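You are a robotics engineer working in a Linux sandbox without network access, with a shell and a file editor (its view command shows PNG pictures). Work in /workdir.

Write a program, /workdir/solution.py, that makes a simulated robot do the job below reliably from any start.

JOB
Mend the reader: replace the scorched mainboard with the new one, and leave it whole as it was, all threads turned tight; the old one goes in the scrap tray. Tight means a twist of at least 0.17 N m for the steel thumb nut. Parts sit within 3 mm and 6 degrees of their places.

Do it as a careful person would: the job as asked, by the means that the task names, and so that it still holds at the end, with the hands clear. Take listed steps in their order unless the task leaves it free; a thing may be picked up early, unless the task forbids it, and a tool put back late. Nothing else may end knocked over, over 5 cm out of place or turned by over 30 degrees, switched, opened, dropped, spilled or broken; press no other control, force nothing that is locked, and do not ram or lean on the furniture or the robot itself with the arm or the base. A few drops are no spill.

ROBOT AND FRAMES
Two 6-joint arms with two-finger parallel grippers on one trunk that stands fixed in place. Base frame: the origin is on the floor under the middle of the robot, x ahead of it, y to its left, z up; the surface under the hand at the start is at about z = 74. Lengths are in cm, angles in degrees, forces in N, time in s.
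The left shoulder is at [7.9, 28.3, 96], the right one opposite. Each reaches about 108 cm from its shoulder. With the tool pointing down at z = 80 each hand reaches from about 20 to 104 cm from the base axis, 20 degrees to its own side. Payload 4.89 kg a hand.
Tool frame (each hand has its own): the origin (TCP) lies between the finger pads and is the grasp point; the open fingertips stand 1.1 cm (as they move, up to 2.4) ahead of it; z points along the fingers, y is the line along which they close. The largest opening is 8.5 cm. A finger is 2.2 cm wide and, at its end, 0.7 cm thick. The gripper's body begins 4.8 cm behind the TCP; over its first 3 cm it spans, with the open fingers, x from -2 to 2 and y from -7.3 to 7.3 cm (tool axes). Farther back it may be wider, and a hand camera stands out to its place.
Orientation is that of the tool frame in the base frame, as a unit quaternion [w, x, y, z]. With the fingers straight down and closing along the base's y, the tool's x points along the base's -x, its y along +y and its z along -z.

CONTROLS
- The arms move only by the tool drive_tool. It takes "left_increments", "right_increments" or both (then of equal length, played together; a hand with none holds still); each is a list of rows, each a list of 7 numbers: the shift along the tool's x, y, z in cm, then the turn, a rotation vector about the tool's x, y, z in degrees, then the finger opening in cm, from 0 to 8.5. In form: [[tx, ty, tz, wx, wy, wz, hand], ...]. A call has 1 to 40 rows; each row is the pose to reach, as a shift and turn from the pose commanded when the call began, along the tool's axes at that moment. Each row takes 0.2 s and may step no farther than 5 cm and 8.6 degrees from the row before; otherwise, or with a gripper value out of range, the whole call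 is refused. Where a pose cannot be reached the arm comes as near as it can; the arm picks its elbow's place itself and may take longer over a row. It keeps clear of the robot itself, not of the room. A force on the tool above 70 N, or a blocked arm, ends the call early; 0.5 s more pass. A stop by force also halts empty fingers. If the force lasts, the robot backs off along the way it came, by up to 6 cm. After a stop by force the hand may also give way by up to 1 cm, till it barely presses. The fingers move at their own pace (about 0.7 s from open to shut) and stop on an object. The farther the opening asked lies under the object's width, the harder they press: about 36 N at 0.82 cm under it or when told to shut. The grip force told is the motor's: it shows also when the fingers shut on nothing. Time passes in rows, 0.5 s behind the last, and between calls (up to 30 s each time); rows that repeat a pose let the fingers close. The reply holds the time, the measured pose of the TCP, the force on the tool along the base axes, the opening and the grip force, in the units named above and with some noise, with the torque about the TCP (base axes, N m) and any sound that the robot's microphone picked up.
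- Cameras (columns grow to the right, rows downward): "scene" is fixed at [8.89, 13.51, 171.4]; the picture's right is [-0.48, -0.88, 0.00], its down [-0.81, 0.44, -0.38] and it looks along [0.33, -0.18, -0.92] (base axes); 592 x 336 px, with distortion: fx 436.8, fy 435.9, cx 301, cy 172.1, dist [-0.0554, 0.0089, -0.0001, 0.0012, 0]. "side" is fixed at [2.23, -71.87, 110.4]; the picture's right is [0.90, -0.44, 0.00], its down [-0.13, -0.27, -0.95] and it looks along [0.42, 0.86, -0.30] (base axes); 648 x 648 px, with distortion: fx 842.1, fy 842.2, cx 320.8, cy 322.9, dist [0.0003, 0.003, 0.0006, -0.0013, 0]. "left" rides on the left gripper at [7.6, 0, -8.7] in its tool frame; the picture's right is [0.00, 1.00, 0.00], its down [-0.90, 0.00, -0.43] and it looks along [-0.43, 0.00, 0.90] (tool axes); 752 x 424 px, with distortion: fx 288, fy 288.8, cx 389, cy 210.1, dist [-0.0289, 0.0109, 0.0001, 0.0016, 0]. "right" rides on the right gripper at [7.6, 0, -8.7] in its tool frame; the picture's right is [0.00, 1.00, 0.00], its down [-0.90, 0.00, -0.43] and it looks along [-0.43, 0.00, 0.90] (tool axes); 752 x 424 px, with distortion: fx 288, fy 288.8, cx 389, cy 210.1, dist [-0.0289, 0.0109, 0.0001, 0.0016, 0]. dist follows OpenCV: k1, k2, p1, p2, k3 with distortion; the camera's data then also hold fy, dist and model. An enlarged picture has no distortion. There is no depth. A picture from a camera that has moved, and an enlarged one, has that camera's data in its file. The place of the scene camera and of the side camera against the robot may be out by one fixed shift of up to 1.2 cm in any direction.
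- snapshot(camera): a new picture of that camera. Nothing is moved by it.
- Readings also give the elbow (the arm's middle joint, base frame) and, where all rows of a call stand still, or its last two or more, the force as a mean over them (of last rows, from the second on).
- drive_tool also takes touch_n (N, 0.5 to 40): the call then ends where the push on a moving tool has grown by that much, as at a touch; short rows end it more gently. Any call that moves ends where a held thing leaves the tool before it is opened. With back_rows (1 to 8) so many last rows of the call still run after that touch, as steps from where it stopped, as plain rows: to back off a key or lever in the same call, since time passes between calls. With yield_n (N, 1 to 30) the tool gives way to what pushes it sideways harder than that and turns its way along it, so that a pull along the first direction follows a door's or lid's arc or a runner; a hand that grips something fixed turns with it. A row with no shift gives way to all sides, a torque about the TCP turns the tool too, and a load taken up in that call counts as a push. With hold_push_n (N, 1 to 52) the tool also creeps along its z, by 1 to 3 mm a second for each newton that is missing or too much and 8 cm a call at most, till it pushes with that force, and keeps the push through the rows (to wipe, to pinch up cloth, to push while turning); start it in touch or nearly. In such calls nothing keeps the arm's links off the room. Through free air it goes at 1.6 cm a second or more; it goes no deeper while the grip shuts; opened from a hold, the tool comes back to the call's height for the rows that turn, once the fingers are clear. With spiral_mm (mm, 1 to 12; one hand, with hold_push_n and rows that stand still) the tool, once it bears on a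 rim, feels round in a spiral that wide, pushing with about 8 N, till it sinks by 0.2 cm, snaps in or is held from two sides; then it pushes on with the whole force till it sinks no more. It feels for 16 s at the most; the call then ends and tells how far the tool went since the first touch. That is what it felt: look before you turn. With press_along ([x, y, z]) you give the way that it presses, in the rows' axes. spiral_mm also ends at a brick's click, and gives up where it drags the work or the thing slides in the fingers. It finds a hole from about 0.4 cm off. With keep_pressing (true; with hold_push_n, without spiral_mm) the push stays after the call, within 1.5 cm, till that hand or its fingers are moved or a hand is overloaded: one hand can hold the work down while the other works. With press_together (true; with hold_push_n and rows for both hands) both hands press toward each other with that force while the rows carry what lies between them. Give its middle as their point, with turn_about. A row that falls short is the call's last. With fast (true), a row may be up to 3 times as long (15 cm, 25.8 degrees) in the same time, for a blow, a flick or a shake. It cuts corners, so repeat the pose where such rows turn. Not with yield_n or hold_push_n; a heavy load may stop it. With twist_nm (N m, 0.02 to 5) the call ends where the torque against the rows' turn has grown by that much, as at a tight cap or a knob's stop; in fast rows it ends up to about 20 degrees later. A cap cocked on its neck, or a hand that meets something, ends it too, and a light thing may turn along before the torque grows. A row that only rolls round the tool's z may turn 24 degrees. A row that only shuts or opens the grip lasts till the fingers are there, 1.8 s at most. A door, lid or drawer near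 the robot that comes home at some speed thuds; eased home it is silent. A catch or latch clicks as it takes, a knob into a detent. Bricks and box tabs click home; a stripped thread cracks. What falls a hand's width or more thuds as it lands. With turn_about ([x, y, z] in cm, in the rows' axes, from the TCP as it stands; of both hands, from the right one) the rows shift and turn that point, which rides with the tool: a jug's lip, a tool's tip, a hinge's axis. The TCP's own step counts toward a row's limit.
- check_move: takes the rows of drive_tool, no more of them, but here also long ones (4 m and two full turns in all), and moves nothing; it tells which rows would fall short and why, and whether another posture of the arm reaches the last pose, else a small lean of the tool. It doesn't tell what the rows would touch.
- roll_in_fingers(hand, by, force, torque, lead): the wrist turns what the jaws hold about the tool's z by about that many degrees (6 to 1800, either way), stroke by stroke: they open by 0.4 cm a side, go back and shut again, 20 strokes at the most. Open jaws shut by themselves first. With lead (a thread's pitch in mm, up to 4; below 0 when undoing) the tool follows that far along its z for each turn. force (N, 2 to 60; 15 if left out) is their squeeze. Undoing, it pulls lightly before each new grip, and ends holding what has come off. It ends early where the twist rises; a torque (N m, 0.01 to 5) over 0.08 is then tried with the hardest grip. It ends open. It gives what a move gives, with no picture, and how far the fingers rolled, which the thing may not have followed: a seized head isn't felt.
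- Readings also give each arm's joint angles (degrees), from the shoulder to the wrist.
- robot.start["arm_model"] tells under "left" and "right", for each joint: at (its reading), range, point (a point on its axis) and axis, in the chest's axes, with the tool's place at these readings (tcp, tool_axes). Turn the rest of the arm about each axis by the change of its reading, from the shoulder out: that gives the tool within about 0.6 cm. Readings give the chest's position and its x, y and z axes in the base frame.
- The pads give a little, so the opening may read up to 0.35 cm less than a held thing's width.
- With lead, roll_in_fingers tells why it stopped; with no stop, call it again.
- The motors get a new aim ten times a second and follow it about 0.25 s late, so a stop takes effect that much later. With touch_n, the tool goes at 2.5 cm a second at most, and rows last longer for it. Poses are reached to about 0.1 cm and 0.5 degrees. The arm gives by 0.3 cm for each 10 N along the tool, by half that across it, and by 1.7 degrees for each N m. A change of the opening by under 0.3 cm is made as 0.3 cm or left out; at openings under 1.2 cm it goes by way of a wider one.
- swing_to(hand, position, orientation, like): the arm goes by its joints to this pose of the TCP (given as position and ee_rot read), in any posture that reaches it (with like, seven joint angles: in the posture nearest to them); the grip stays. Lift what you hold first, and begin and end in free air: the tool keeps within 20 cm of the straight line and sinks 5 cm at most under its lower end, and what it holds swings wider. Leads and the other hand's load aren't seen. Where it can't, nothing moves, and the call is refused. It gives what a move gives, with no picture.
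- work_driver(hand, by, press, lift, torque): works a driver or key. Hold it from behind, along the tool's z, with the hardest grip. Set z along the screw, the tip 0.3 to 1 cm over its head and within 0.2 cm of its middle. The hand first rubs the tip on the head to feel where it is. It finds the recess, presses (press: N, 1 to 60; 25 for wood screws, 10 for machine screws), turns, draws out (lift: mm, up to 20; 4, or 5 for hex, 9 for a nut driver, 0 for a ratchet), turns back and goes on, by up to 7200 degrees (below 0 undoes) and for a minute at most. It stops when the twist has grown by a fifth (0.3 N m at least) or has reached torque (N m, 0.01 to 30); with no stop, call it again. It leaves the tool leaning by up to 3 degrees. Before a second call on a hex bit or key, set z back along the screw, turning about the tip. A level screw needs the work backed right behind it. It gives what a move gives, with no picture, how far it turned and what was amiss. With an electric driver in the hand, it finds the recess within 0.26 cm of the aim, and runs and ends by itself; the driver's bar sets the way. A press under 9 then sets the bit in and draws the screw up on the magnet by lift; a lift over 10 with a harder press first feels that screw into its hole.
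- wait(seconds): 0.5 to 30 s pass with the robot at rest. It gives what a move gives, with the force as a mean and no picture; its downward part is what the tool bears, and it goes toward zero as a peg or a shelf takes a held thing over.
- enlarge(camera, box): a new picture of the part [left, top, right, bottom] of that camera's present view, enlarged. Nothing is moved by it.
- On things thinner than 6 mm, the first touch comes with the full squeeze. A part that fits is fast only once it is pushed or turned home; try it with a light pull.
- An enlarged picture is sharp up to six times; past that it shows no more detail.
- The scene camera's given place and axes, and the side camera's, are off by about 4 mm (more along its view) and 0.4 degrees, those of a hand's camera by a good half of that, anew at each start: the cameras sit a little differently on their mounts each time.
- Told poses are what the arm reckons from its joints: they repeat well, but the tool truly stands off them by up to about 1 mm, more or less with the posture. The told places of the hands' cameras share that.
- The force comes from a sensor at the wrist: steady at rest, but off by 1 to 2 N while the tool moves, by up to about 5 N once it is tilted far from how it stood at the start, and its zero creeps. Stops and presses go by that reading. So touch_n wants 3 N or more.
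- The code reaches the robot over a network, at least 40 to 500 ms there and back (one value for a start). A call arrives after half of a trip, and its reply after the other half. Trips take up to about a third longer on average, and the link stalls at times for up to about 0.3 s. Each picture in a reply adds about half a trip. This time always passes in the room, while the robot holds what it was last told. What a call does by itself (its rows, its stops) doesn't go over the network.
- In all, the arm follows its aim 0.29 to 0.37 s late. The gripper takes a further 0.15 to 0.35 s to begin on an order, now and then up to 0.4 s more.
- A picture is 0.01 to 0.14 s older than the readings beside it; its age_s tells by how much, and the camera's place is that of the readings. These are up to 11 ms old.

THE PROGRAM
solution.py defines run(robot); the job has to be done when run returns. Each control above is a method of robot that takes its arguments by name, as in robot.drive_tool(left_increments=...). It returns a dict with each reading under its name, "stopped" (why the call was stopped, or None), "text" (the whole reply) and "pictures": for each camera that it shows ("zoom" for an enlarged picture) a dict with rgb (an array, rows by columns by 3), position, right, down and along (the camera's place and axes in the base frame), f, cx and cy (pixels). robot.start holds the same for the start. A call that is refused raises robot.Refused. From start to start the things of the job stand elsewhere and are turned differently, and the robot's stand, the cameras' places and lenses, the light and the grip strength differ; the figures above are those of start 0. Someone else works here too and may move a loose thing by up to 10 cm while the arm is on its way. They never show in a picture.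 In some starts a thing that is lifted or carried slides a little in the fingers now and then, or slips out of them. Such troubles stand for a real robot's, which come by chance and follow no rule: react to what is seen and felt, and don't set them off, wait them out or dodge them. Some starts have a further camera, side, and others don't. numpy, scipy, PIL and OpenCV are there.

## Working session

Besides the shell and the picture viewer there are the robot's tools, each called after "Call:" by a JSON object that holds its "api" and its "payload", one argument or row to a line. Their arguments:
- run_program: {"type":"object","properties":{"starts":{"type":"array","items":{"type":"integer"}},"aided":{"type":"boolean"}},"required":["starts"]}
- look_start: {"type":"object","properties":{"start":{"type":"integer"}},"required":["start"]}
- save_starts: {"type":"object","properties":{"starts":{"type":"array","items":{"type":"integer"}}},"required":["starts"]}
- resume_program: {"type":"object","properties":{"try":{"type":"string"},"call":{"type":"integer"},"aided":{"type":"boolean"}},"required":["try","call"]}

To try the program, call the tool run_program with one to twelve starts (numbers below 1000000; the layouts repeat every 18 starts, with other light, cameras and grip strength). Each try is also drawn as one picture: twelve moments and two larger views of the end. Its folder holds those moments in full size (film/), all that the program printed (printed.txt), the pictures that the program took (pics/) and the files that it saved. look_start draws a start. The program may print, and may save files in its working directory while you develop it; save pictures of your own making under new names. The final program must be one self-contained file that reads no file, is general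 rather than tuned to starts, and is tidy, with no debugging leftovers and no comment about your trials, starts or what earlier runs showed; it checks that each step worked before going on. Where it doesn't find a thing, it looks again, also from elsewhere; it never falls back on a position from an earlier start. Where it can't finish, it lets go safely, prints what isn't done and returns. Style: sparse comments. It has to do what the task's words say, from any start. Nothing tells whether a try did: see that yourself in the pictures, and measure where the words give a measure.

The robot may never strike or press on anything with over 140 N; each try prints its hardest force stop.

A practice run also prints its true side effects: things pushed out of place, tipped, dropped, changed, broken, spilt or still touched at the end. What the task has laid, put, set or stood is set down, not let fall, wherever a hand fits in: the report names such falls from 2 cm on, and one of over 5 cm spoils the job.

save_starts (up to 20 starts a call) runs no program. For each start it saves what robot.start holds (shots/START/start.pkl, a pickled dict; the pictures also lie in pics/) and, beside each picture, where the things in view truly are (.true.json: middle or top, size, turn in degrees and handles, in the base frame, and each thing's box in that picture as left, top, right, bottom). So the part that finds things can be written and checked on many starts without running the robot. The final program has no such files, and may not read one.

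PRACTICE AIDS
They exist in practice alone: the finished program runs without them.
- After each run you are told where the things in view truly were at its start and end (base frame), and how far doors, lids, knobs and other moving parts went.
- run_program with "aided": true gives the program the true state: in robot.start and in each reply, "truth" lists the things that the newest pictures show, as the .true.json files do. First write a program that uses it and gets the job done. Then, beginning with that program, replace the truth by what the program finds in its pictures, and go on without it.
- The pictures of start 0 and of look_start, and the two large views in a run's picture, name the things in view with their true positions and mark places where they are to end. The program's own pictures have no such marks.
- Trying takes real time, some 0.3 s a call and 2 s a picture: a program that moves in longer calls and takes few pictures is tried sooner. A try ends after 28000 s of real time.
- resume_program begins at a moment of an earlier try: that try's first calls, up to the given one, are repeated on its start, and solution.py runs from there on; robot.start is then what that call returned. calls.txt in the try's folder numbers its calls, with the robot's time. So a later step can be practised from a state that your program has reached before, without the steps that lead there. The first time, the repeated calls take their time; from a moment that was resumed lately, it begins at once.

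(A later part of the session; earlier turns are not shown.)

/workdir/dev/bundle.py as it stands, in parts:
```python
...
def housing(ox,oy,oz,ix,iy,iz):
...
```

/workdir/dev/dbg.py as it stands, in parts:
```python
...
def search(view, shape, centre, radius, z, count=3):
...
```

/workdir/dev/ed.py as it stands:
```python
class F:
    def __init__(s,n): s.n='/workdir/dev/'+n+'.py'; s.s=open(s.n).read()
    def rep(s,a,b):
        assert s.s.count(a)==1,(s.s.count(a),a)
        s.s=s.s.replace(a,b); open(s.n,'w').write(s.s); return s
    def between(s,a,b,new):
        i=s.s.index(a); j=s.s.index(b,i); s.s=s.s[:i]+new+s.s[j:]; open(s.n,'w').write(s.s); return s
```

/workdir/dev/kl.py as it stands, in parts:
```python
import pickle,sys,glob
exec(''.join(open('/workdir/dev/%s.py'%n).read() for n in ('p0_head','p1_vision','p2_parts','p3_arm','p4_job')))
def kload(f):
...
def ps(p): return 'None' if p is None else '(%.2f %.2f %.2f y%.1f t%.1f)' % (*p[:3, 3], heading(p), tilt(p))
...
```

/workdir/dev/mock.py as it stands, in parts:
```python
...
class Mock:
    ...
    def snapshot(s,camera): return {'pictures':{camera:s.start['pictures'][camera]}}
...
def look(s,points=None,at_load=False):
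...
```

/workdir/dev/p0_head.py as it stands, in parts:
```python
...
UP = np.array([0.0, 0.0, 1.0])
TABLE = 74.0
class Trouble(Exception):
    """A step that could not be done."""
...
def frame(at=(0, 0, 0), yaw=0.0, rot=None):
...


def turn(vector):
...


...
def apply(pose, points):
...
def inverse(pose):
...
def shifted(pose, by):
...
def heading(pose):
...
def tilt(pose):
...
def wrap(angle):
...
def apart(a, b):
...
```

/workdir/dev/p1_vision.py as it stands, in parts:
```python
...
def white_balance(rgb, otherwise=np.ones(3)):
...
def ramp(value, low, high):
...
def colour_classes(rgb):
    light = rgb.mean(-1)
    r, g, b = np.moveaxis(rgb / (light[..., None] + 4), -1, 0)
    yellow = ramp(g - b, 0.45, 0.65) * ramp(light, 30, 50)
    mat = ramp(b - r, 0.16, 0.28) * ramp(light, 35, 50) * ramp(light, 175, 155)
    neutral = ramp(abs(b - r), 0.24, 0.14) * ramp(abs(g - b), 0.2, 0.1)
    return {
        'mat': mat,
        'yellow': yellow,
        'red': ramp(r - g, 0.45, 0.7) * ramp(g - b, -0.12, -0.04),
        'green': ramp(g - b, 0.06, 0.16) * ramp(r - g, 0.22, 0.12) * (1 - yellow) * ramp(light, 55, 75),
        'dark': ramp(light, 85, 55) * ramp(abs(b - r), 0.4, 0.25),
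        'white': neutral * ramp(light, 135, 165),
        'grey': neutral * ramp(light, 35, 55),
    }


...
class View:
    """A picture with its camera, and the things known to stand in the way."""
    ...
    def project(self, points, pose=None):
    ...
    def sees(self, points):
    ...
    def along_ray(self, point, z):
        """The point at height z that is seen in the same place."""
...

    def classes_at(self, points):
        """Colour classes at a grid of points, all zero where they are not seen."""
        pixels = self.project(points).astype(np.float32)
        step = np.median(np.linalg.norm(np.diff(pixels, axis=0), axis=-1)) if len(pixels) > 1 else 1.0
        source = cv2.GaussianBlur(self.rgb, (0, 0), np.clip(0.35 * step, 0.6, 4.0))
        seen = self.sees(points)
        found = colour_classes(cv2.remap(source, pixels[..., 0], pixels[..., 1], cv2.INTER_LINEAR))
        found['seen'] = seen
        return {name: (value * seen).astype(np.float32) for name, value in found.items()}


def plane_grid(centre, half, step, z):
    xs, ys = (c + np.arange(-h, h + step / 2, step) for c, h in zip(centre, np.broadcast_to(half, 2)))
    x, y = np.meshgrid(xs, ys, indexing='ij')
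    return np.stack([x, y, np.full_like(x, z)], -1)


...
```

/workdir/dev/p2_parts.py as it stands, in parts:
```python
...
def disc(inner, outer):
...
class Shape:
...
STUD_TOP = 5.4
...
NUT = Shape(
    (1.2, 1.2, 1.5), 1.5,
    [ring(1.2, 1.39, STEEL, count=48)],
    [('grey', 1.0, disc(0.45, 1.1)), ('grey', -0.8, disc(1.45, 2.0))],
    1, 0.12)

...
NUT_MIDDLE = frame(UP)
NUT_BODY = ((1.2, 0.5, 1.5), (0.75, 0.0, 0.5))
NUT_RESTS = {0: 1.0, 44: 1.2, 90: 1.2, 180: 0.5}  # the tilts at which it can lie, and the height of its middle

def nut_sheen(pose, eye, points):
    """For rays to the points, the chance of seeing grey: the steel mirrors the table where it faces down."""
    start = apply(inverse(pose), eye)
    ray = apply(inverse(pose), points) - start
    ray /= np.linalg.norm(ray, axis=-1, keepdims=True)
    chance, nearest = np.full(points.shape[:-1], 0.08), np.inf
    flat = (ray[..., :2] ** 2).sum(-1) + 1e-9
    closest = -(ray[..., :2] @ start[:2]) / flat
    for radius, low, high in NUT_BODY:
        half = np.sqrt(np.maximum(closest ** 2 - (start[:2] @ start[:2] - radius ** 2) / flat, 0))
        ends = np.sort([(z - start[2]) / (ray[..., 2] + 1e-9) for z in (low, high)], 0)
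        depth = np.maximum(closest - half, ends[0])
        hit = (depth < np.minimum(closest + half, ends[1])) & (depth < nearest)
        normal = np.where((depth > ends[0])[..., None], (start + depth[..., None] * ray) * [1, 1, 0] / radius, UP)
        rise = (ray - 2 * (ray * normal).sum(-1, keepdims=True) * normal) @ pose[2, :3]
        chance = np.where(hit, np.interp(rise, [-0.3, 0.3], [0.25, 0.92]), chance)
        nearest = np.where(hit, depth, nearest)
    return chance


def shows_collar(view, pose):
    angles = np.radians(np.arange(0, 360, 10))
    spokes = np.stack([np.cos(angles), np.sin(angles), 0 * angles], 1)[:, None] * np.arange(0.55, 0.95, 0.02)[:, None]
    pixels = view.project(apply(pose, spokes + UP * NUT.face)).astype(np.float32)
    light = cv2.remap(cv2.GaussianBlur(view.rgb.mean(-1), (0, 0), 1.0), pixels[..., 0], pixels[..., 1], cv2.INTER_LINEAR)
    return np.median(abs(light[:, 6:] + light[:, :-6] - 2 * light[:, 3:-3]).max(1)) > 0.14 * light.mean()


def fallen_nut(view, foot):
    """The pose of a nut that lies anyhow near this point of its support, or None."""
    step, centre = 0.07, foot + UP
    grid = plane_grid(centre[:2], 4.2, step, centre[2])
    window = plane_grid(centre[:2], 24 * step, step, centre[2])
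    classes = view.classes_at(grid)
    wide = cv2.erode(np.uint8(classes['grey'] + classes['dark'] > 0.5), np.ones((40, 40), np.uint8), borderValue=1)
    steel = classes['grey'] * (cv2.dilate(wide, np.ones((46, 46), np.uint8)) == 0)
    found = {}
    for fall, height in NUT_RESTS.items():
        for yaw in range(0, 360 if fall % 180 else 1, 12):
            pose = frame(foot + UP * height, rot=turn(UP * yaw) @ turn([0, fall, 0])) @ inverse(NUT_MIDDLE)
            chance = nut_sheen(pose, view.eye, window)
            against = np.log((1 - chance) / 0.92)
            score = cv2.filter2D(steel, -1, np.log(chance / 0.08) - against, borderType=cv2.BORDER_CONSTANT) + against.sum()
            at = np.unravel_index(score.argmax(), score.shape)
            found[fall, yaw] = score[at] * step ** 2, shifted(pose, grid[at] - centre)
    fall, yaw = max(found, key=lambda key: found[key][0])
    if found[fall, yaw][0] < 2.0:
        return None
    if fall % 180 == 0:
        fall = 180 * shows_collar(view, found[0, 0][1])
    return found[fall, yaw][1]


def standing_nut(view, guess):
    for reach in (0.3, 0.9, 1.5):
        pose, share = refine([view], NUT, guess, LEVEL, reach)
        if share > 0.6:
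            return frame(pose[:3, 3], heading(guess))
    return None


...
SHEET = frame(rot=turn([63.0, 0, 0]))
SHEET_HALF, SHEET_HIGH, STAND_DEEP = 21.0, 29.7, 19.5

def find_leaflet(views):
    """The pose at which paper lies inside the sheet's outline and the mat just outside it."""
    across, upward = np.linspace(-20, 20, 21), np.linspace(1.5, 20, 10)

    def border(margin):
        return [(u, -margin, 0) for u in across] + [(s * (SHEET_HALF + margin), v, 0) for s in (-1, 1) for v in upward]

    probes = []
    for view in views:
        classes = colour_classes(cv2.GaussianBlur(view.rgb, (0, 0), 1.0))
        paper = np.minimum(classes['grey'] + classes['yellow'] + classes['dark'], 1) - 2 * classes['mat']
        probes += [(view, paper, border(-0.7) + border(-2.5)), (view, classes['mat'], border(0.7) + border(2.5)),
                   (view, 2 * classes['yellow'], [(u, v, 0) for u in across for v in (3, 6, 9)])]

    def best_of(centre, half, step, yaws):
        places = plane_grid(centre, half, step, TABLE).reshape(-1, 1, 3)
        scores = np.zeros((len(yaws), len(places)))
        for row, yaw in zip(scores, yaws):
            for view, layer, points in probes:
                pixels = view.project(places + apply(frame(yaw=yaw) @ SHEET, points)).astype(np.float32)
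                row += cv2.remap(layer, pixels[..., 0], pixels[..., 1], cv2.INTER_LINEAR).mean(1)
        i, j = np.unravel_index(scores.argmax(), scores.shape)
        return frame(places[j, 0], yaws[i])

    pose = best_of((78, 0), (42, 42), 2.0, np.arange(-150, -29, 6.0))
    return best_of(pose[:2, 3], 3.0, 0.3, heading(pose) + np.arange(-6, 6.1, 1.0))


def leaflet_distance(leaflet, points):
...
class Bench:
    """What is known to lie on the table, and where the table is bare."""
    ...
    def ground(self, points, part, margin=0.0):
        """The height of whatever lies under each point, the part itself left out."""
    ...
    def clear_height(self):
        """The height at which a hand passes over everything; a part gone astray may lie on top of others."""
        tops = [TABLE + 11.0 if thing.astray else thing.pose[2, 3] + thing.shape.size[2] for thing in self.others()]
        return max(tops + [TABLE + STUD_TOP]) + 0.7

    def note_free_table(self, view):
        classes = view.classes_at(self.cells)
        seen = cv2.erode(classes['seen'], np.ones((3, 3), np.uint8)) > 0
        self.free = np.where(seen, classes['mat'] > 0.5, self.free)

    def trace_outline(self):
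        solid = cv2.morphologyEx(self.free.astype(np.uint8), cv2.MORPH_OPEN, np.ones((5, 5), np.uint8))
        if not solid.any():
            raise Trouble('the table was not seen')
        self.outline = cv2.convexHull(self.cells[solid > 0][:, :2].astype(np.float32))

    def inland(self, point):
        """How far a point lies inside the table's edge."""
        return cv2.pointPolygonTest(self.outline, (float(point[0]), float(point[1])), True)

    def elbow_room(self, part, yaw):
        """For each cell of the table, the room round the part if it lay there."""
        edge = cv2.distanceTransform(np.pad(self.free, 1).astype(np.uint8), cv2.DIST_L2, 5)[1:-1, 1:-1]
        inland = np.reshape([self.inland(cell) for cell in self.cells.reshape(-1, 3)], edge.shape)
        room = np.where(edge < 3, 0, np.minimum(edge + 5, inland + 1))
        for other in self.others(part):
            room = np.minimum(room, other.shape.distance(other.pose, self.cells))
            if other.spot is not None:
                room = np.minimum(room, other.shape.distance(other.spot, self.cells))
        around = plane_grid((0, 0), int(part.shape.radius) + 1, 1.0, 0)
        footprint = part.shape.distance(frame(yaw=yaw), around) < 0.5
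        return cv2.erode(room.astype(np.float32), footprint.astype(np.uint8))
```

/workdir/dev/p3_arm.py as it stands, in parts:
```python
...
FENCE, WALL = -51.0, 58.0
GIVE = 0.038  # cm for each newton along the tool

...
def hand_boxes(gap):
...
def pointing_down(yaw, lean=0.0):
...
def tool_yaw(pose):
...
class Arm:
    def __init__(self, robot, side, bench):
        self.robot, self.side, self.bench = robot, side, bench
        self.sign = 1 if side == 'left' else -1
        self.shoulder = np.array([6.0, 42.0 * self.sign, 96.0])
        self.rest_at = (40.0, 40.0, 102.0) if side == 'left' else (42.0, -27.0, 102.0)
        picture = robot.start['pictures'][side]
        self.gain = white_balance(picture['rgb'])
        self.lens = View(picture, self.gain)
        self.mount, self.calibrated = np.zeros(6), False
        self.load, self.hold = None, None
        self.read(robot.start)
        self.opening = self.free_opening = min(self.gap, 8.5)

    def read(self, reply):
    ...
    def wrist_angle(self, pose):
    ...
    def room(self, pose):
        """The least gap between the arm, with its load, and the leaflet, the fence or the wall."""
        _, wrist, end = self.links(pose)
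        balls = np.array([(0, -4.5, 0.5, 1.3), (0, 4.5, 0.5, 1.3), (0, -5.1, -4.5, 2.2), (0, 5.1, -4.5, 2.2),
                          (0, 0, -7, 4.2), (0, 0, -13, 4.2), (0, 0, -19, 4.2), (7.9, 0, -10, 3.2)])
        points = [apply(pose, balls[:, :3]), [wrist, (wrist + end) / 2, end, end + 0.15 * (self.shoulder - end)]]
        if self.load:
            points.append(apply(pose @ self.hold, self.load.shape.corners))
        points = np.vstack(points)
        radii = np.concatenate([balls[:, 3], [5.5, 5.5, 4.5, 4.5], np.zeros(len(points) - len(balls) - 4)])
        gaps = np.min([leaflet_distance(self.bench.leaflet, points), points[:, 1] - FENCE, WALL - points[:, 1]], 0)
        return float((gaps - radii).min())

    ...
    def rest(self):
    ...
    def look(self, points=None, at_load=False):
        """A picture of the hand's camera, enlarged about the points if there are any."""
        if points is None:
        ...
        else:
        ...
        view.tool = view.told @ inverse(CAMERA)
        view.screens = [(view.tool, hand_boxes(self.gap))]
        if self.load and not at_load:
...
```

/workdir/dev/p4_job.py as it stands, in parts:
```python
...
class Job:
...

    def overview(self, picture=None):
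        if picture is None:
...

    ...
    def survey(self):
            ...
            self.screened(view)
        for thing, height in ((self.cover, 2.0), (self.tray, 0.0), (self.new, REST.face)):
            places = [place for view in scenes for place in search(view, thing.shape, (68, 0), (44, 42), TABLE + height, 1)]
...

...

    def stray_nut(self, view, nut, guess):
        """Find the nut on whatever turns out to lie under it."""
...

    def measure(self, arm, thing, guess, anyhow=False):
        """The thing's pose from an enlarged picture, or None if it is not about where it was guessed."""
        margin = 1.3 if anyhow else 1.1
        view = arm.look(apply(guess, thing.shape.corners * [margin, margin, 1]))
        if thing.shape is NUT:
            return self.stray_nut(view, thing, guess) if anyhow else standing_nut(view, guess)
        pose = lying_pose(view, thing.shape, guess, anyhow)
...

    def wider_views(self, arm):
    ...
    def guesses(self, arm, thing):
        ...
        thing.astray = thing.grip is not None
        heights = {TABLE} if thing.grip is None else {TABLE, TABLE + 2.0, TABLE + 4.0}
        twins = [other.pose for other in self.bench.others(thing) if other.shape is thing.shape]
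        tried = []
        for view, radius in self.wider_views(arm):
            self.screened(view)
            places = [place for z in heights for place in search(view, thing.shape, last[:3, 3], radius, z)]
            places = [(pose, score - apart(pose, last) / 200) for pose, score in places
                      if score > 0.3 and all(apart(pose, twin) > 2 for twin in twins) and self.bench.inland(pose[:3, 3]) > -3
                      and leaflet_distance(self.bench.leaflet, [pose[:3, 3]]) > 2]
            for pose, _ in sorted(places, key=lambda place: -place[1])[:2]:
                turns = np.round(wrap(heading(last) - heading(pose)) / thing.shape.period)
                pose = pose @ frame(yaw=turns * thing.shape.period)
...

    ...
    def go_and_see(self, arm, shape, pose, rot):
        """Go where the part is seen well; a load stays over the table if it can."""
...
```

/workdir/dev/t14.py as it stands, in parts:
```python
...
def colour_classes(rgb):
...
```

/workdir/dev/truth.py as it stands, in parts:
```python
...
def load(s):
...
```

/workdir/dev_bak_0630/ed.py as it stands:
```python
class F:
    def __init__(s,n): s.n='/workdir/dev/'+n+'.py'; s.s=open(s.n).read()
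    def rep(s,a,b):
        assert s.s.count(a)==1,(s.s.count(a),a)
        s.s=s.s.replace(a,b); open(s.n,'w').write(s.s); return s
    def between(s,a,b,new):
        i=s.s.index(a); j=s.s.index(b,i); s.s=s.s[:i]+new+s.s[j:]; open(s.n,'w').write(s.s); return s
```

```bash
cd /workdir/dev; python - <<'E'
from ed import F
F('p1_vision').rep("""        'grey': neutral * ramp(light, 35, 55),
""","""        'grey': neutral * ramp(light, 35, 55),
        'steel': ramp(abs(b - r), 0.33, 0.2) * ramp(abs(g - b), 0.2, 0.1) * ramp(light, 25, 45),
""").between("    def classes_at(self, points):","def plane_grid",'''    def colours_at(self, points):
        pixels = self.project(points).astype(np.float32)
        step = np.median(np.linalg.norm(np.diff(pixels, axis=0), axis=-1))
        source = cv2.GaussianBlur(self.rgb, (0, 0), np.clip(0.35 * step, 0.6, 4.0))
        return cv2.remap(source, pixels[..., 0], pixels[..., 1], cv2.INTER_LINEAR)

    def classes_at(self, points):
        """Colour classes at a grid of points, all zero where they are hidden."""
        seen = self.sees(points).astype(np.float32)
        found = {name: np.float32(value) * seen for name, value in colour_classes(self.colours_at(points)).items()}
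        return {**found, 'seen': seen, 'hidden': 1 - seen}


''')
F('p2_parts').rep("""    [('grey', 1.0, disc(0.45, 1.1)), ('grey', -0.8, disc(1.45, 2.0))],
""","""    [('grey', 0.5, disc(0.45, 1.1)), ('steel', 0.5, disc(0.0, 1.1)), ('grey', -1.6, disc(1.6, 2.2)),
     ('hidden', -0.8, disc(1.6, 2.2))],
""").between("def nut_sheen(","def shows_collar",'''def nut_sketch(pose, eye, points):
    """A sketch of the nut along the rays to the points; steel that mirrors the table hardly shows."""
    start = apply(inverse(pose), eye)
    ray = apply(inverse(pose), points) - start
    ray /= np.linalg.norm(ray, axis=-1, keepdims=True)
    sketch, nearest = np.zeros(points.shape[:-1]), np.inf
    flat = (ray[..., :2] ** 2).sum(-1) + 1e-9
    closest = -(ray[..., :2] @ start[:2]) / flat
    for radius, low, high, knurl in NUT_BODY:
        half = np.sqrt(np.maximum(closest ** 2 - (start[:2] @ start[:2] - radius ** 2) / flat, 0))
        ends = np.sort([(z - start[2]) / (ray[..., 2] + 1e-9) for z in (low, high)], 0)
        depth = np.maximum(closest - half, ends[0])
        hit = (depth < np.minimum(closest + half, ends[1])) & (depth < nearest)
        x, y, _ = np.moveaxis(start + depth[..., None] * ray, -1, 0)
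        side = depth > ends[0]
        normal = np.where(side[..., None], np.stack([x, y, 0 * x], -1) / radius, UP)
        rise = (ray - 2 * (ray * normal).sum(-1, keepdims=True) * normal) @ pose[2, :3]
        tone = np.where(side, 2 + knurl * np.sin(20 * np.arctan2(y, x)), 0.8 * radius) * np.interp(rise, [-0.3, 0.1], [0.1, 1])
        sketch = np.where(hit, np.where(np.hypot(x, y) < 0.36, -1, tone), sketch)
        nearest = np.where(hit, depth, nearest)
    return sketch


def edge_field(image, faint):
    """The direction of edges as a doubled angle, of about unit length where they are not faint."""
    gx, gy = np.gradient(cv2.GaussianBlur(np.float32(image), (0, 0), 1.0), axis=(0, 1))
    field = np.atleast_3d((gx + 1j * gy) ** 2).mean(-1)
    field /= abs(field) + faint ** 2
    return np.float32([field.real, field.imag])


''').rep("((1.2, 0.5, 1.5), (0.75, 0.0, 0.5))","((1.2, 0.5, 1.5, 0.7), (0.75, 0.0, 0.5, 0.0))").between("def fallen_nut(","def standing_nut",'''def fallen_nut(views, foot):
    """The pose of a nut that lies anyhow near this point of its support, or None."""
    step, centre = 0.06, foot + UP
    grid, window = (plane_grid(centre[:2], half * step, step, centre[2]) for half in (70, 30))
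    fields = [edge_field(view.colours_at(grid), 2.0) * view.sees(grid) for view in views]
    found = {}
    for fall, height in NUT_RESTS.items():
        for yaw in range(0, 360 if fall % 180 else 1, 10):
            pose = frame(foot + UP * height, rot=turn(UP * yaw) @ turn([0, fall, 0])) @ inverse(NUT_MIDDLE)
            score = 0
            for view, field in zip(views, fields):
                model = edge_field(nut_sketch(pose, view.eye, window), 0.07)
                score += sum(cv2.filter2D(a, -1, b, borderType=cv2.BORDER_CONSTANT) for a, b in zip(field, model))
                score -= 0.35 * np.hypot(*model).sum()
            at = np.unravel_index(score.argmax(), score.shape)
            found[fall, yaw] = score[at] * step / len(views), shifted(pose, grid[at] - centre)
    fall, yaw = max(found, key=lambda key: found[key][0])
    if found[fall, yaw][0] < -1.0:
        return None
    if fall % 180 == 0:
        fall = 180 * shows_collar(views[-1], found[0, 0][1])
    return found[fall, yaw][1]


''').between("def find_leaflet(","    def best_of(",'''def find_leaflet(views, table):
    """The pose at which paper lies inside the sheet's outline, within the table's, and the mat just outside it."""
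    across, upward = np.linspace(-20, 20, 21), np.linspace(1.5, 20, 10)

    def border(margin):
        return [(u, -margin, 0) for u in across] + [(s * (SHEET_HALF + margin), v, 0) for s in (-1, 1) for v in upward]

    inside, outside = border(-0.7) + border(-2.5), border(0.7) + border(2.5)
    drawings = [(u, v, 0) for u in across for v in (3, 6, 9)]
    layers = []
    for view in views:
        classes = colour_classes(cv2.GaussianBlur(view.rgb, (0, 0), 1.0))
        hull = cv2.convexHull(view.project(table[view.sees(table)]).astype(np.int32))
        on_table = cv2.fillConvexPoly(np.zeros_like(classes['mat']), hull, 1)
        paper = np.minimum(classes['grey'] + classes['yellow'] + classes['dark'], 1)
        layers.append((view, paper * on_table, classes['mat'], classes['yellow'] * on_table))

    def match(places, yaw, view, paper, mat, yellow):
        inner, outer, drawn = (np.float32(view.project(places + apply(frame(yaw=yaw) @ SHEET, points)))
                               for points in (inside, outside, drawings))
        paper, bare, mat, yellow = (cv2.remap(layer, pixels[..., 0], pixels[..., 1], cv2.INTER_LINEAR)
                                    for layer, pixels in ((paper, inner), (mat, inner), (mat, outer), (yellow, drawn)))
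        return (paper * (0.3 + mat) - bare).mean(1) + yellow.mean(1)

''').between("        scores = np.zeros((len(yaws), len(places)))","        i, j = np.unravel","""        scores = np.array([sum(match(places, yaw, *layer) for layer in layers) for yaw in yaws])
""").rep("""        return max(tops + [TABLE + STUD_TOP]) + 0.7
""","""        return max(tops + [TABLE + STUD_TOP]) + 0.7

    def screens(self, part=None):
        \"\"\"What may hide a thing: the leaflet and, for a given part, all the others.\"\"\"
        sheet = (-SHEET_HALF - 1, -1, -1), (SHEET_HALF + 1, SHEET_HIGH + 1, 0.1)
        others = [(other.pose, other.shape.boxes) for other in self.others(part)] if part else []
        return others + ([] if self.leaflet is None else [(self.leaflet @ SHEET, [sheet])])
""").between("    def trace_outline(self):","    def inland","""    def lay_out(self, views):
        \"\"\"Find the table's outline and the leaflet on it.\"\"\"
        for view in views:
            self.note_free_table(view)
        solid = cv2.morphologyEx(self.free.astype(np.uint8), cv2.MORPH_OPEN, np.ones((5, 5), np.uint8))
        if not solid.any():
            raise Trouble('the table was not seen')
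        self.outline = cv2.convexHull(self.cells[solid > 0][:, :2].astype(np.float32))
        self.leaflet = find_leaflet(views, np.array([cell for cell in self.cells.reshape(-1, 3) if self.inland(cell) >= 0]))

""")
F('p3_arm').rep("view.screens = [(view.tool, hand_boxes(self.gap))]","view.screens = [(view.tool, hand_boxes(self.gap)), *self.bench.screens()]").rep("""        self.rest_at = (40.0, 40.0, 102.0) if side == 'left' else (42.0, -27.0, 102.0)
""","""        self.rest_at, self.other_at = RESTS[::self.sign]
""").rep("GIVE = 0.038","RESTS = (40.0, 40.0, 102.0), (42.0, -27.0, 102.0)\nGIVE = 0.038").rep("and the leaflet, the fence or the wall.","and the leaflet, the fence, the wall or the resting hand.").rep("""        gaps = np.min([leaflet_distance(self.bench.leaflet, points), points[:, 1] - FENCE, WALL - points[:, 1]], 0)
""","""        hand = np.linalg.norm(np.minimum(points - self.other_at, [np.inf, np.inf, 0]), axis=1) - 9
        gaps = np.min([leaflet_distance(self.bench.leaflet, points), points[:, 1] - FENCE, WALL - points[:, 1], hand], 0)
""")
F('p4_job').between("    def overview(self","        for thing, height in ((self.cover","""    def overview(self):
        picture = self.robot.snapshot(camera='scene')['pictures']['scene']
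        return View(picture, white_balance(picture['rgb']), screens=self.bench.screens())

    def survey(self):
        self.bench.leaflet = None
        scenes = [self.overview()]
        self.bench.lay_out(scenes)
        for arm in self.arms:
            arm.rest()
        self.bench.leaflet = None
        scenes.append(self.overview())
        self.bench.lay_out(scenes + [arm.look() for arm in self.arms])
        for view in scenes:
            view.screens = self.bench.screens()
""").between("    def stray_nut(","    def measure(",'''    def stray_nut(self, arm, nut, foot):
        """Look at the nut from two sides, and find it on whatever turns out to lie under it."""
        views = []
        while len(views) < 2:
            if views:
                self.go_and_see(arm, NUT, frame(foot), pointing_down(tool_yaw(arm.pose) - 100 * np.sign(arm.wrist_angle(arm.pose))))
            views.append(arm.look(foot + NUT.corners * [2, 2, 1]))
            views[-1].screens += self.bench.screens(nut)
            for _ in range(3):
                pose = fallen_nut(views, foot)
                if pose is None:
                    return None
                middle, supposed = apply(pose, UP), foot[2]
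                on_stud = min(apart(pose, self.housing.pose @ other.seat) for other in self.nuts) < 0.7
                floor = TABLE + (nut.seat if nut.mount is None else nut.mount)[2, 3] if on_stud else self.bench.ground(middle, nut)
                foot = views[-1].along_ray(middle, middle[2] + floor - supposed) * [1, 1, 0] + UP * floor
                if abs(floor - supposed) < 0.05:
                    break
        return standing_nut(views[-1], pose) if tilt(pose) < 1 else pose

''').rep("""        margin = 1.3 if anyhow else 1.1
""","""        if thing.shape is NUT and anyhow:
            return self.stray_nut(arm, thing, guess[:3, 3])
        margin = 1.3 if anyhow else 1.1
""").rep("            return self.stray_nut(view, thing, guess) if anyhow else standing_nut(view, guess)","            return standing_nut(view, guess)").between("        twins = [other.pose","                turns = np.round","""        tried = []
        for view, radius in self.wider_views(arm):
            if thing.shape is NUT:
                view.screens += self.bench.screens(thing)
            places = [place for z in heights for place in search(view, thing.shape, last[:3, 3], radius, z)]
            places = [(pose, score - apart(pose, last) / 200) for pose, score in places
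                      if score > 0.33 and self.bench.could_bear(thing, pose)]
            for pose, _ in sorted(places, key=lambda place: -place[1])[:3]:
""").rep("heights = {TABLE} if thing.grip is None else {TABLE, TABLE + 2.0, TABLE + 4.0}","heights = [TABLE] if thing.grip is None else [TABLE, TABLE + 2.0, TABLE + 4.0]")
F('p2_parts').rep("""    def elbow_room(self""","""    def could_bear(self, part, pose):
        under = apply(pose, plane_grid((0, 0), part.shape.size[:2], 0.6, 0.0))
        return (self.inland(pose[:3, 3]) > -3 and leaflet_distance(self.leaflet, [pose[:3, 3]])[0] > 1.5
                and self.ground(under, part).max() > pose[2, 3] - 1.2)

    def elbow_room(self""")
E
cat > t15.py <<'E'
exec(open('kl.py').read())
import json,time,os
from PIL import Image
def pic(f):
    d=json.load(open(f[:-4]+'.json')); d['rgb']=np.array(Image.open(f).convert('RGB')); return d
def truth(st):
    for f in glob.glob('/workdir/shots/%d/pics/*.true.json'%st):
        T=json.load(open(f)); T=T['things'] if isinstance(T,dict) else T
        for t in T:
            if t['name']=='leaflet': return np.array(t['centre']),t['yaw']
L={}
for st in range(54):
    t=truth(st)
    if t: L[st%18]=t
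dirs=[(st,'/workdir/shots/%d/pics/'%st) for st in range(54)]+[(int(d.split('start')[1]),d+'/pics/') for d in sorted(glob.glob('/workdir/runs/02*'))]
for st,d in dirs[int(sys.argv[1])::2]:
    p=pic(sorted(glob.glob(d+'*scene.png'))[0]); v=View(p,white_balance(p['rgb'])); b=Bench([]); t=time.time(); b.lay_out([v])
    m=apply(b.leaflet@SHEET,[0,SHEET_HIGH/2,0]); T=L.get(st%18)
    print(st,ps(b.leaflet),'' if T is None else 'err %s %.0f'%((m-T[0])[:2].round(1),wrap(heading(b.leaflet)-T[1])),'%.1fs'%(time.time()-t))
E
python t15.py 0 > m1.txt & python t15.py 1 > m2.txt; wait; sort -n m1.txt m2.txt
```

```text
0 (64.00 12.30 74.00 y-74.0 t0.0) err [-2.2 -2.1] 0 0.9s
1 (80.60 5.40 74.00 y-87.0 t0.0) err [-3.4  1. ] 1 1.0s
2 (62.00 1.20 74.00 y-81.0 t0.0) err [-3.2 -0.1] 1 0.9s
3 (61.40 8.00 74.00 y-96.0 t0.0) err [-3.7  0.2] 1 0.9s
4 (60.30 0.30 74.00 y-95.0 t0.0) err [-3.1 -0.4] 0 0.9s
5 (57.70 18.60 74.00 y-99.0 t0.0) err [-2.1  1. ] 1 0.9s
6 (89.10 -4.90 74.00 y-80.0 t0.0) err [-3.1  0.5] 1 0.9s
7 (80.30 4.90 74.00 y-92.0 t0.0) err [-2.8 -0.7] 0 0.9s
8 (85.40 2.00 74.00 y-103.0 t0.0) err [-2.9  2.1] 0 0.9s
9 (75.10 12.80 74.00 y-77.0 t0.0) err [-3.3 -0.7] 0 0.9s
10 (82.30 12.80 74.00 y-79.0 t0.0) err [-3.3 -0.6] 1 0.9s
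11 (93.10 11.70 74.00 y-86.0 t0.0)  0.9s
12 (75.40 1.40 74.00 y-78.0 t0.0) err [-2.5 -0.1] 1 0.9s
13 (65.10 5.70 74.00 y-80.0 t0.0) err [-2.5 -0.1] 0 0.9s
14 (75.70 -3.70 74.00 y-84.0 t0.0) err [-2.2  0.7] 0 0.9s
15 (105.40 -6.80 74.00 y-71.0 t0.0)  0.9s
16 (61.70 -1.10 74.00 y-83.0 t0.0) err [-2.1 -0.9] 1 0.9s
17 (84.00 -7.20 74.00 y-92.0 t0.0) err [-3.2 -0.2] 0 0.9s
18 (64.00 12.90 74.00 y-74.0 t0.0) err [-2.2 -1.5] 0 0.9s
19 (82.30 4.80 74.00 y-87.0 t0.0) err [-1.7  0.4] 1 0.9s
20 (61.70 1.10 74.00 y-82.0 t0.0) err [-3.5 -0.4] 0 1.0s
21 (61.40 8.00 74.00 y-96.0 t0.0) err [-3.7  0.2] 1 1.0s
22 (61.10 -0.00 74.00 y-94.0 t0.0) err [-2.3 -0.6] 1 0.9s
23 (57.10 18.60 74.00 y-98.0 t0.0) err [-2.7  1.2] 2 0.9s
24 (89.10 -5.40 74.00 y-81.0 t0.0) err [-3.  -0.1] 0 1.0s
25 (81.40 4.90 74.00 y-91.0 t0.0) err [-1.7 -0.6] 1 1.0s
26 (84.30 0.60 74.00 y-102.0 t0.0) err [-4.   0.8] 1 0.9s
27 (76.00 12.60 74.00 y-77.0 t0.0) err [-2.4 -0.9] 0 1.0s
28 (82.60 12.60 74.00 y-80.0 t0.0) err [-3.  -0.9] 0 1.0s
29 (94.30 13.10 74.00 y-86.0 t0.0)  1.0s
30 (74.30 0.80 74.00 y-78.0 t0.0) err [-3.6 -0.7] 1 0.9s
31 (65.10 6.00 74.00 y-81.0 t0.0) err [-2.4  0.1] -1 0.9s
32 (74.80 -4.60 74.00 y-85.0 t0.0) err [-3.1 -0.3] -1 1.0s
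33 (104.90 -8.60 74.00 y-72.0 t0.0)  1.0s
34 (61.70 -5.70 74.00 y-84.0 t0.0) err [-2.1 -5.6] 0 1.0s
35 (83.70 -6.90 74.00 y-92.0 t0.0) err [-3.5  0.1] 0 1.0s
36 (61.70 14.30 74.00 y-73.0 t0.0) err [-4.6 -0. ] 1 1.0s
37 (79.70 4.80 74.00 y-87.0 t0.0) err [-4.3  0.4] 1 0.9s
38 (63.40 1.10 74.00 y-82.0 t0.0) err [-1.8 -0.4] 0 0.9s
39 (61.10 8.30 74.00 y-96.0 t0.0) err [-4.   0.5] 1 0.9s
40 (60.60 0.30 74.00 y-95.0 t0.0) err [-2.8 -0.4] 0 1.0s
41 (56.80 18.00 74.00 y-97.0 t0.0) err [-3.   0.7] 3 1.0s
42 (88.00 -4.60 74.00 y-82.0 t0.0) err [-4.1  0.5] -1 0.9s
43 (80.00 5.10 74.00 y-90.0 t0.0) err [-3.1 -0.3] 2 0.9s
44 (85.70 2.00 74.00 y-103.0 t0.0) err [-2.6  2.1] 0 0.9s
45 (76.00 12.60 74.00 y-77.0 t0.0) err [-2.4 -0.9] 0 1.0s
46 (82.30 13.10 74.00 y-80.0 t0.0) err [-3.3 -0.4] 0 0.9s
47 (94.30 11.70 74.00 y-86.0 t0.0)  0.9s
48 (76.00 -0.00 74.00 y-79.0 t0.0) err [-1.9 -1.6] 0 0.9s
49 (63.70 4.00 74.00 y-79.0 t0.0) err [-3.9 -1.7] 1 1.0s
50 (75.10 -3.40 74.00 y-84.0 t0.0) err [-2.8  1. ] 0 0.9s
51 (81.40 16.30 74.00 y-92.0 t0.0)  0.9s
52 (60.60 -0.60 74.00 y-83.0 t0.0) err [-3.2 -0.4] 1 1.0s
53 (84.80 -7.20 74.00 y-92.0 t0.0) err [-2.4 -0.2] 0 1.0s
63 (74.30 14.00 74.00 y-78.0 t0.0) err [-4.1  0.4] -1 1.0s
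65 (94.60 11.70 74.00 y-85.0 t0.0)  1.0s
66 (75.40 0.90 74.00 y-77.0 t0.0) err [-2.5 -0.5] 2 1.0s
69 (104.90 -8.10 74.00 y-71.0 t0.0)  1.0s
70 (60.80 -0.00 74.00 y-83.0 t0.0) err [-3.   0.2] 1 1.0s
71 (84.80 -5.40 74.00 y-92.0 t0.0) err [-2.4  1.6] 0 1.0s
```

```bash
cd /workdir; python mont.py 2 0.9 shots/51/pics/*scene.png shots/34/pics/*scene.png shots/33/pics/*scene.png shots/15/pics/*scene.png
```

```text
(no output)
```

View /workdir/m.png

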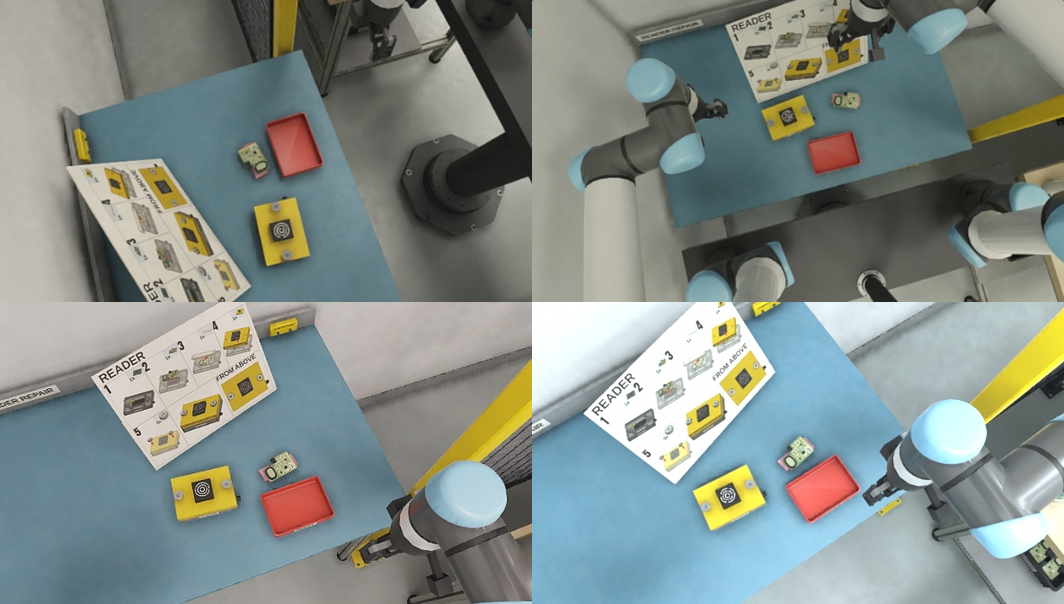

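```bash
cd /workdir/dev; python - <<'E'
from ed import F
F('p2_parts').rep("plane_grid((68, 12), (44, 48), 1.0, TABLE)","plane_grid((78, 4), (54, 56), 1.0, TABLE)").rep("""        self.leaflet = find_leaflet(views, np.array([cell for cell in self.cells.reshape(-1, 3) if self.inland(cell) >= 0]))
""","""        self.leaflet = find_leaflet(views, self.cells[np.outer(solid.any(1), solid.any(0))])
""")
E
python t15.py 0 > m1.txt & python t15.py 1 > m2.txt; wait; sort -n m1.txt m2.txt | awk '{printf "%s %s %s %s %s %s %s %s | ", $1,$2,$3,$5,$8,$9,$10,$11; if (NR%2==0) print ""}'
```

```text
0 (64.00 12.30 y-74.0 [-2.2 -2.1] 0 0.8s | 1 (80.60 5.40 y-87.0 [-3.4 1. ] 1 | 
2 (62.00 1.20 y-81.0 [-3.2 -0.1] 1 0.8s | 3 (61.40 8.00 y-96.0 [-3.7 0.2] 1 0.8s | 
4 (60.30 0.30 y-95.0 [-3.1 -0.4] 0 0.8s | 5 (57.70 18.60 y-99.0 [-2.1 1. ] 1 | 
6 (89.10 -4.90 y-80.0 [-3.1 0.5] 1 0.9s | 7 (80.20 4.80 y-91.0 [-2.9 -0.7] 1 0.8s | 
8 (85.40 2.00 y-103.0 [-2.9 2.1] 0 0.9s | 9 (75.10 12.80 y-77.0 [-3.3 -0.7] 0 0.9s | 
10 (82.30 12.80 y-79.0 [-3.3 -0.6] 1 0.9s | 11 (93.10 11.70 y-86.0     | 
12 (75.40 1.40 y-78.0 [-2.5 -0.1] 1 0.9s | 13 (65.10 5.70 y-80.0 [-2.5 -0.1] 0 0.8s | 
14 (75.70 -3.70 y-84.0 [-2.2 0.7] 0 0.9s | 15 (105.70 -7.70 y-70.0     | 
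16 (61.70 -1.10 y-83.0 [-2.1 -0.9] 1 0.9s | 17 (84.00 -7.20 y-92.0 [-3.2 -0.2] 0 0.8s | 
18 (64.00 12.90 y-74.0 [-2.2 -1.5] 0 0.9s | 19 (82.30 4.80 y-87.0 [-1.7 0.4] 1 0.8s | 
20 (61.70 1.10 y-82.0 [-3.5 -0.4] 0 0.9s | 21 (61.40 8.00 y-96.0 [-3.7 0.2] 1 0.8s | 
22 (61.10 -0.00 y-94.0 [-2.3 -0.6] 1 0.8s | 23 (57.10 18.60 y-98.0 [-2.7 1.2] 2 0.8s | 
24 (89.10 -5.40 y-81.0 [-3. -0.1] 0 0.9s | 25 (81.40 4.90 y-91.0 [-1.7 -0.6] 1 0.8s | 
26 (84.30 0.60 y-102.0 [-4. 0.8] 1 0.8s | 27 (76.00 12.60 y-77.0 [-2.4 -0.9] 0 0.8s | 
28 (82.60 12.60 y-80.0 [-3. -0.9] 0 0.8s | 29 (94.30 13.10 y-86.0     | 
30 (74.30 0.80 y-78.0 [-3.6 -0.7] 1 0.9s | 31 (65.10 6.00 y-81.0 [-2.4 0.1] -1 0.9s | 
32 (74.80 -4.60 y-85.0 [-3.1 -0.3] -1 0.9s | 33 (104.90 -8.60 y-71.0     | 
34 (61.70 -5.70 y-84.0 [-2.1 -5.6] 0 0.9s | 35 (83.70 -6.80 y-92.0 [-3.5 0.2] 0 0.9s | 
36 (61.70 14.30 y-73.0 [-4.6 -0. ] 1 | 37 (79.70 4.80 y-87.0 [-4.3 0.4] 1 0.9s | 
38 (63.40 1.10 y-82.0 [-1.8 -0.4] 0 0.9s | 39 (61.10 8.30 y-96.0 [-4. 0.5] 1 0.9s | 
40 (60.60 0.30 y-95.0 [-2.8 -0.4] 0 0.9s | 41 (56.80 18.00 y-97.0 [-3. 0.7] 3 0.9s | 
42 (88.00 -4.60 y-82.0 [-4.1 0.5] -1 0.8s | 43 (80.00 5.10 y-90.0 [-3.1 -0.3] 2 0.9s | 
44 (85.70 2.00 y-103.0 [-2.6 2.1] 0 0.8s | 45 (76.00 12.60 y-77.0 [-2.4 -0.9] 0 0.9s | 
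46 (82.30 13.10 y-80.0 [-3.3 -0.4] 0 0.8s | 47 (94.30 11.70 y-86.0     | 
48 (76.00 -0.00 y-79.0 [-1.9 -1.6] 0 0.8s | 49 (63.70 4.00 y-79.0 [-3.9 -1.7] 1 0.9s | 
50 (75.10 -3.40 y-84.0 [-2.8 1. ] 0 | 51 (105.40 -8.60 y-70.0     | 
52 (60.60 -0.60 y-83.0 [-3.2 -0.4] 1 0.9s | 53 (84.80 -7.20 y-92.0 [-2.4 -0.2] 0 0.8s | 
63 (74.30 14.00 y-78.0 [-4.1 0.4] -1 0.9s | 65 (94.60 11.70 y-85.0     | 
66 (75.40 0.90 y-77.0 [-2.5 -0.5] 2 0.9s | 69 (105.10 -8.60 y-71.0     | 
70 (60.80 -0.00 y-83.0 [-3. 0.2] 1 0.9s | 71 (84.80 -5.40 y-92.0 [-2.4 1.6] 0 0.8s | 
```

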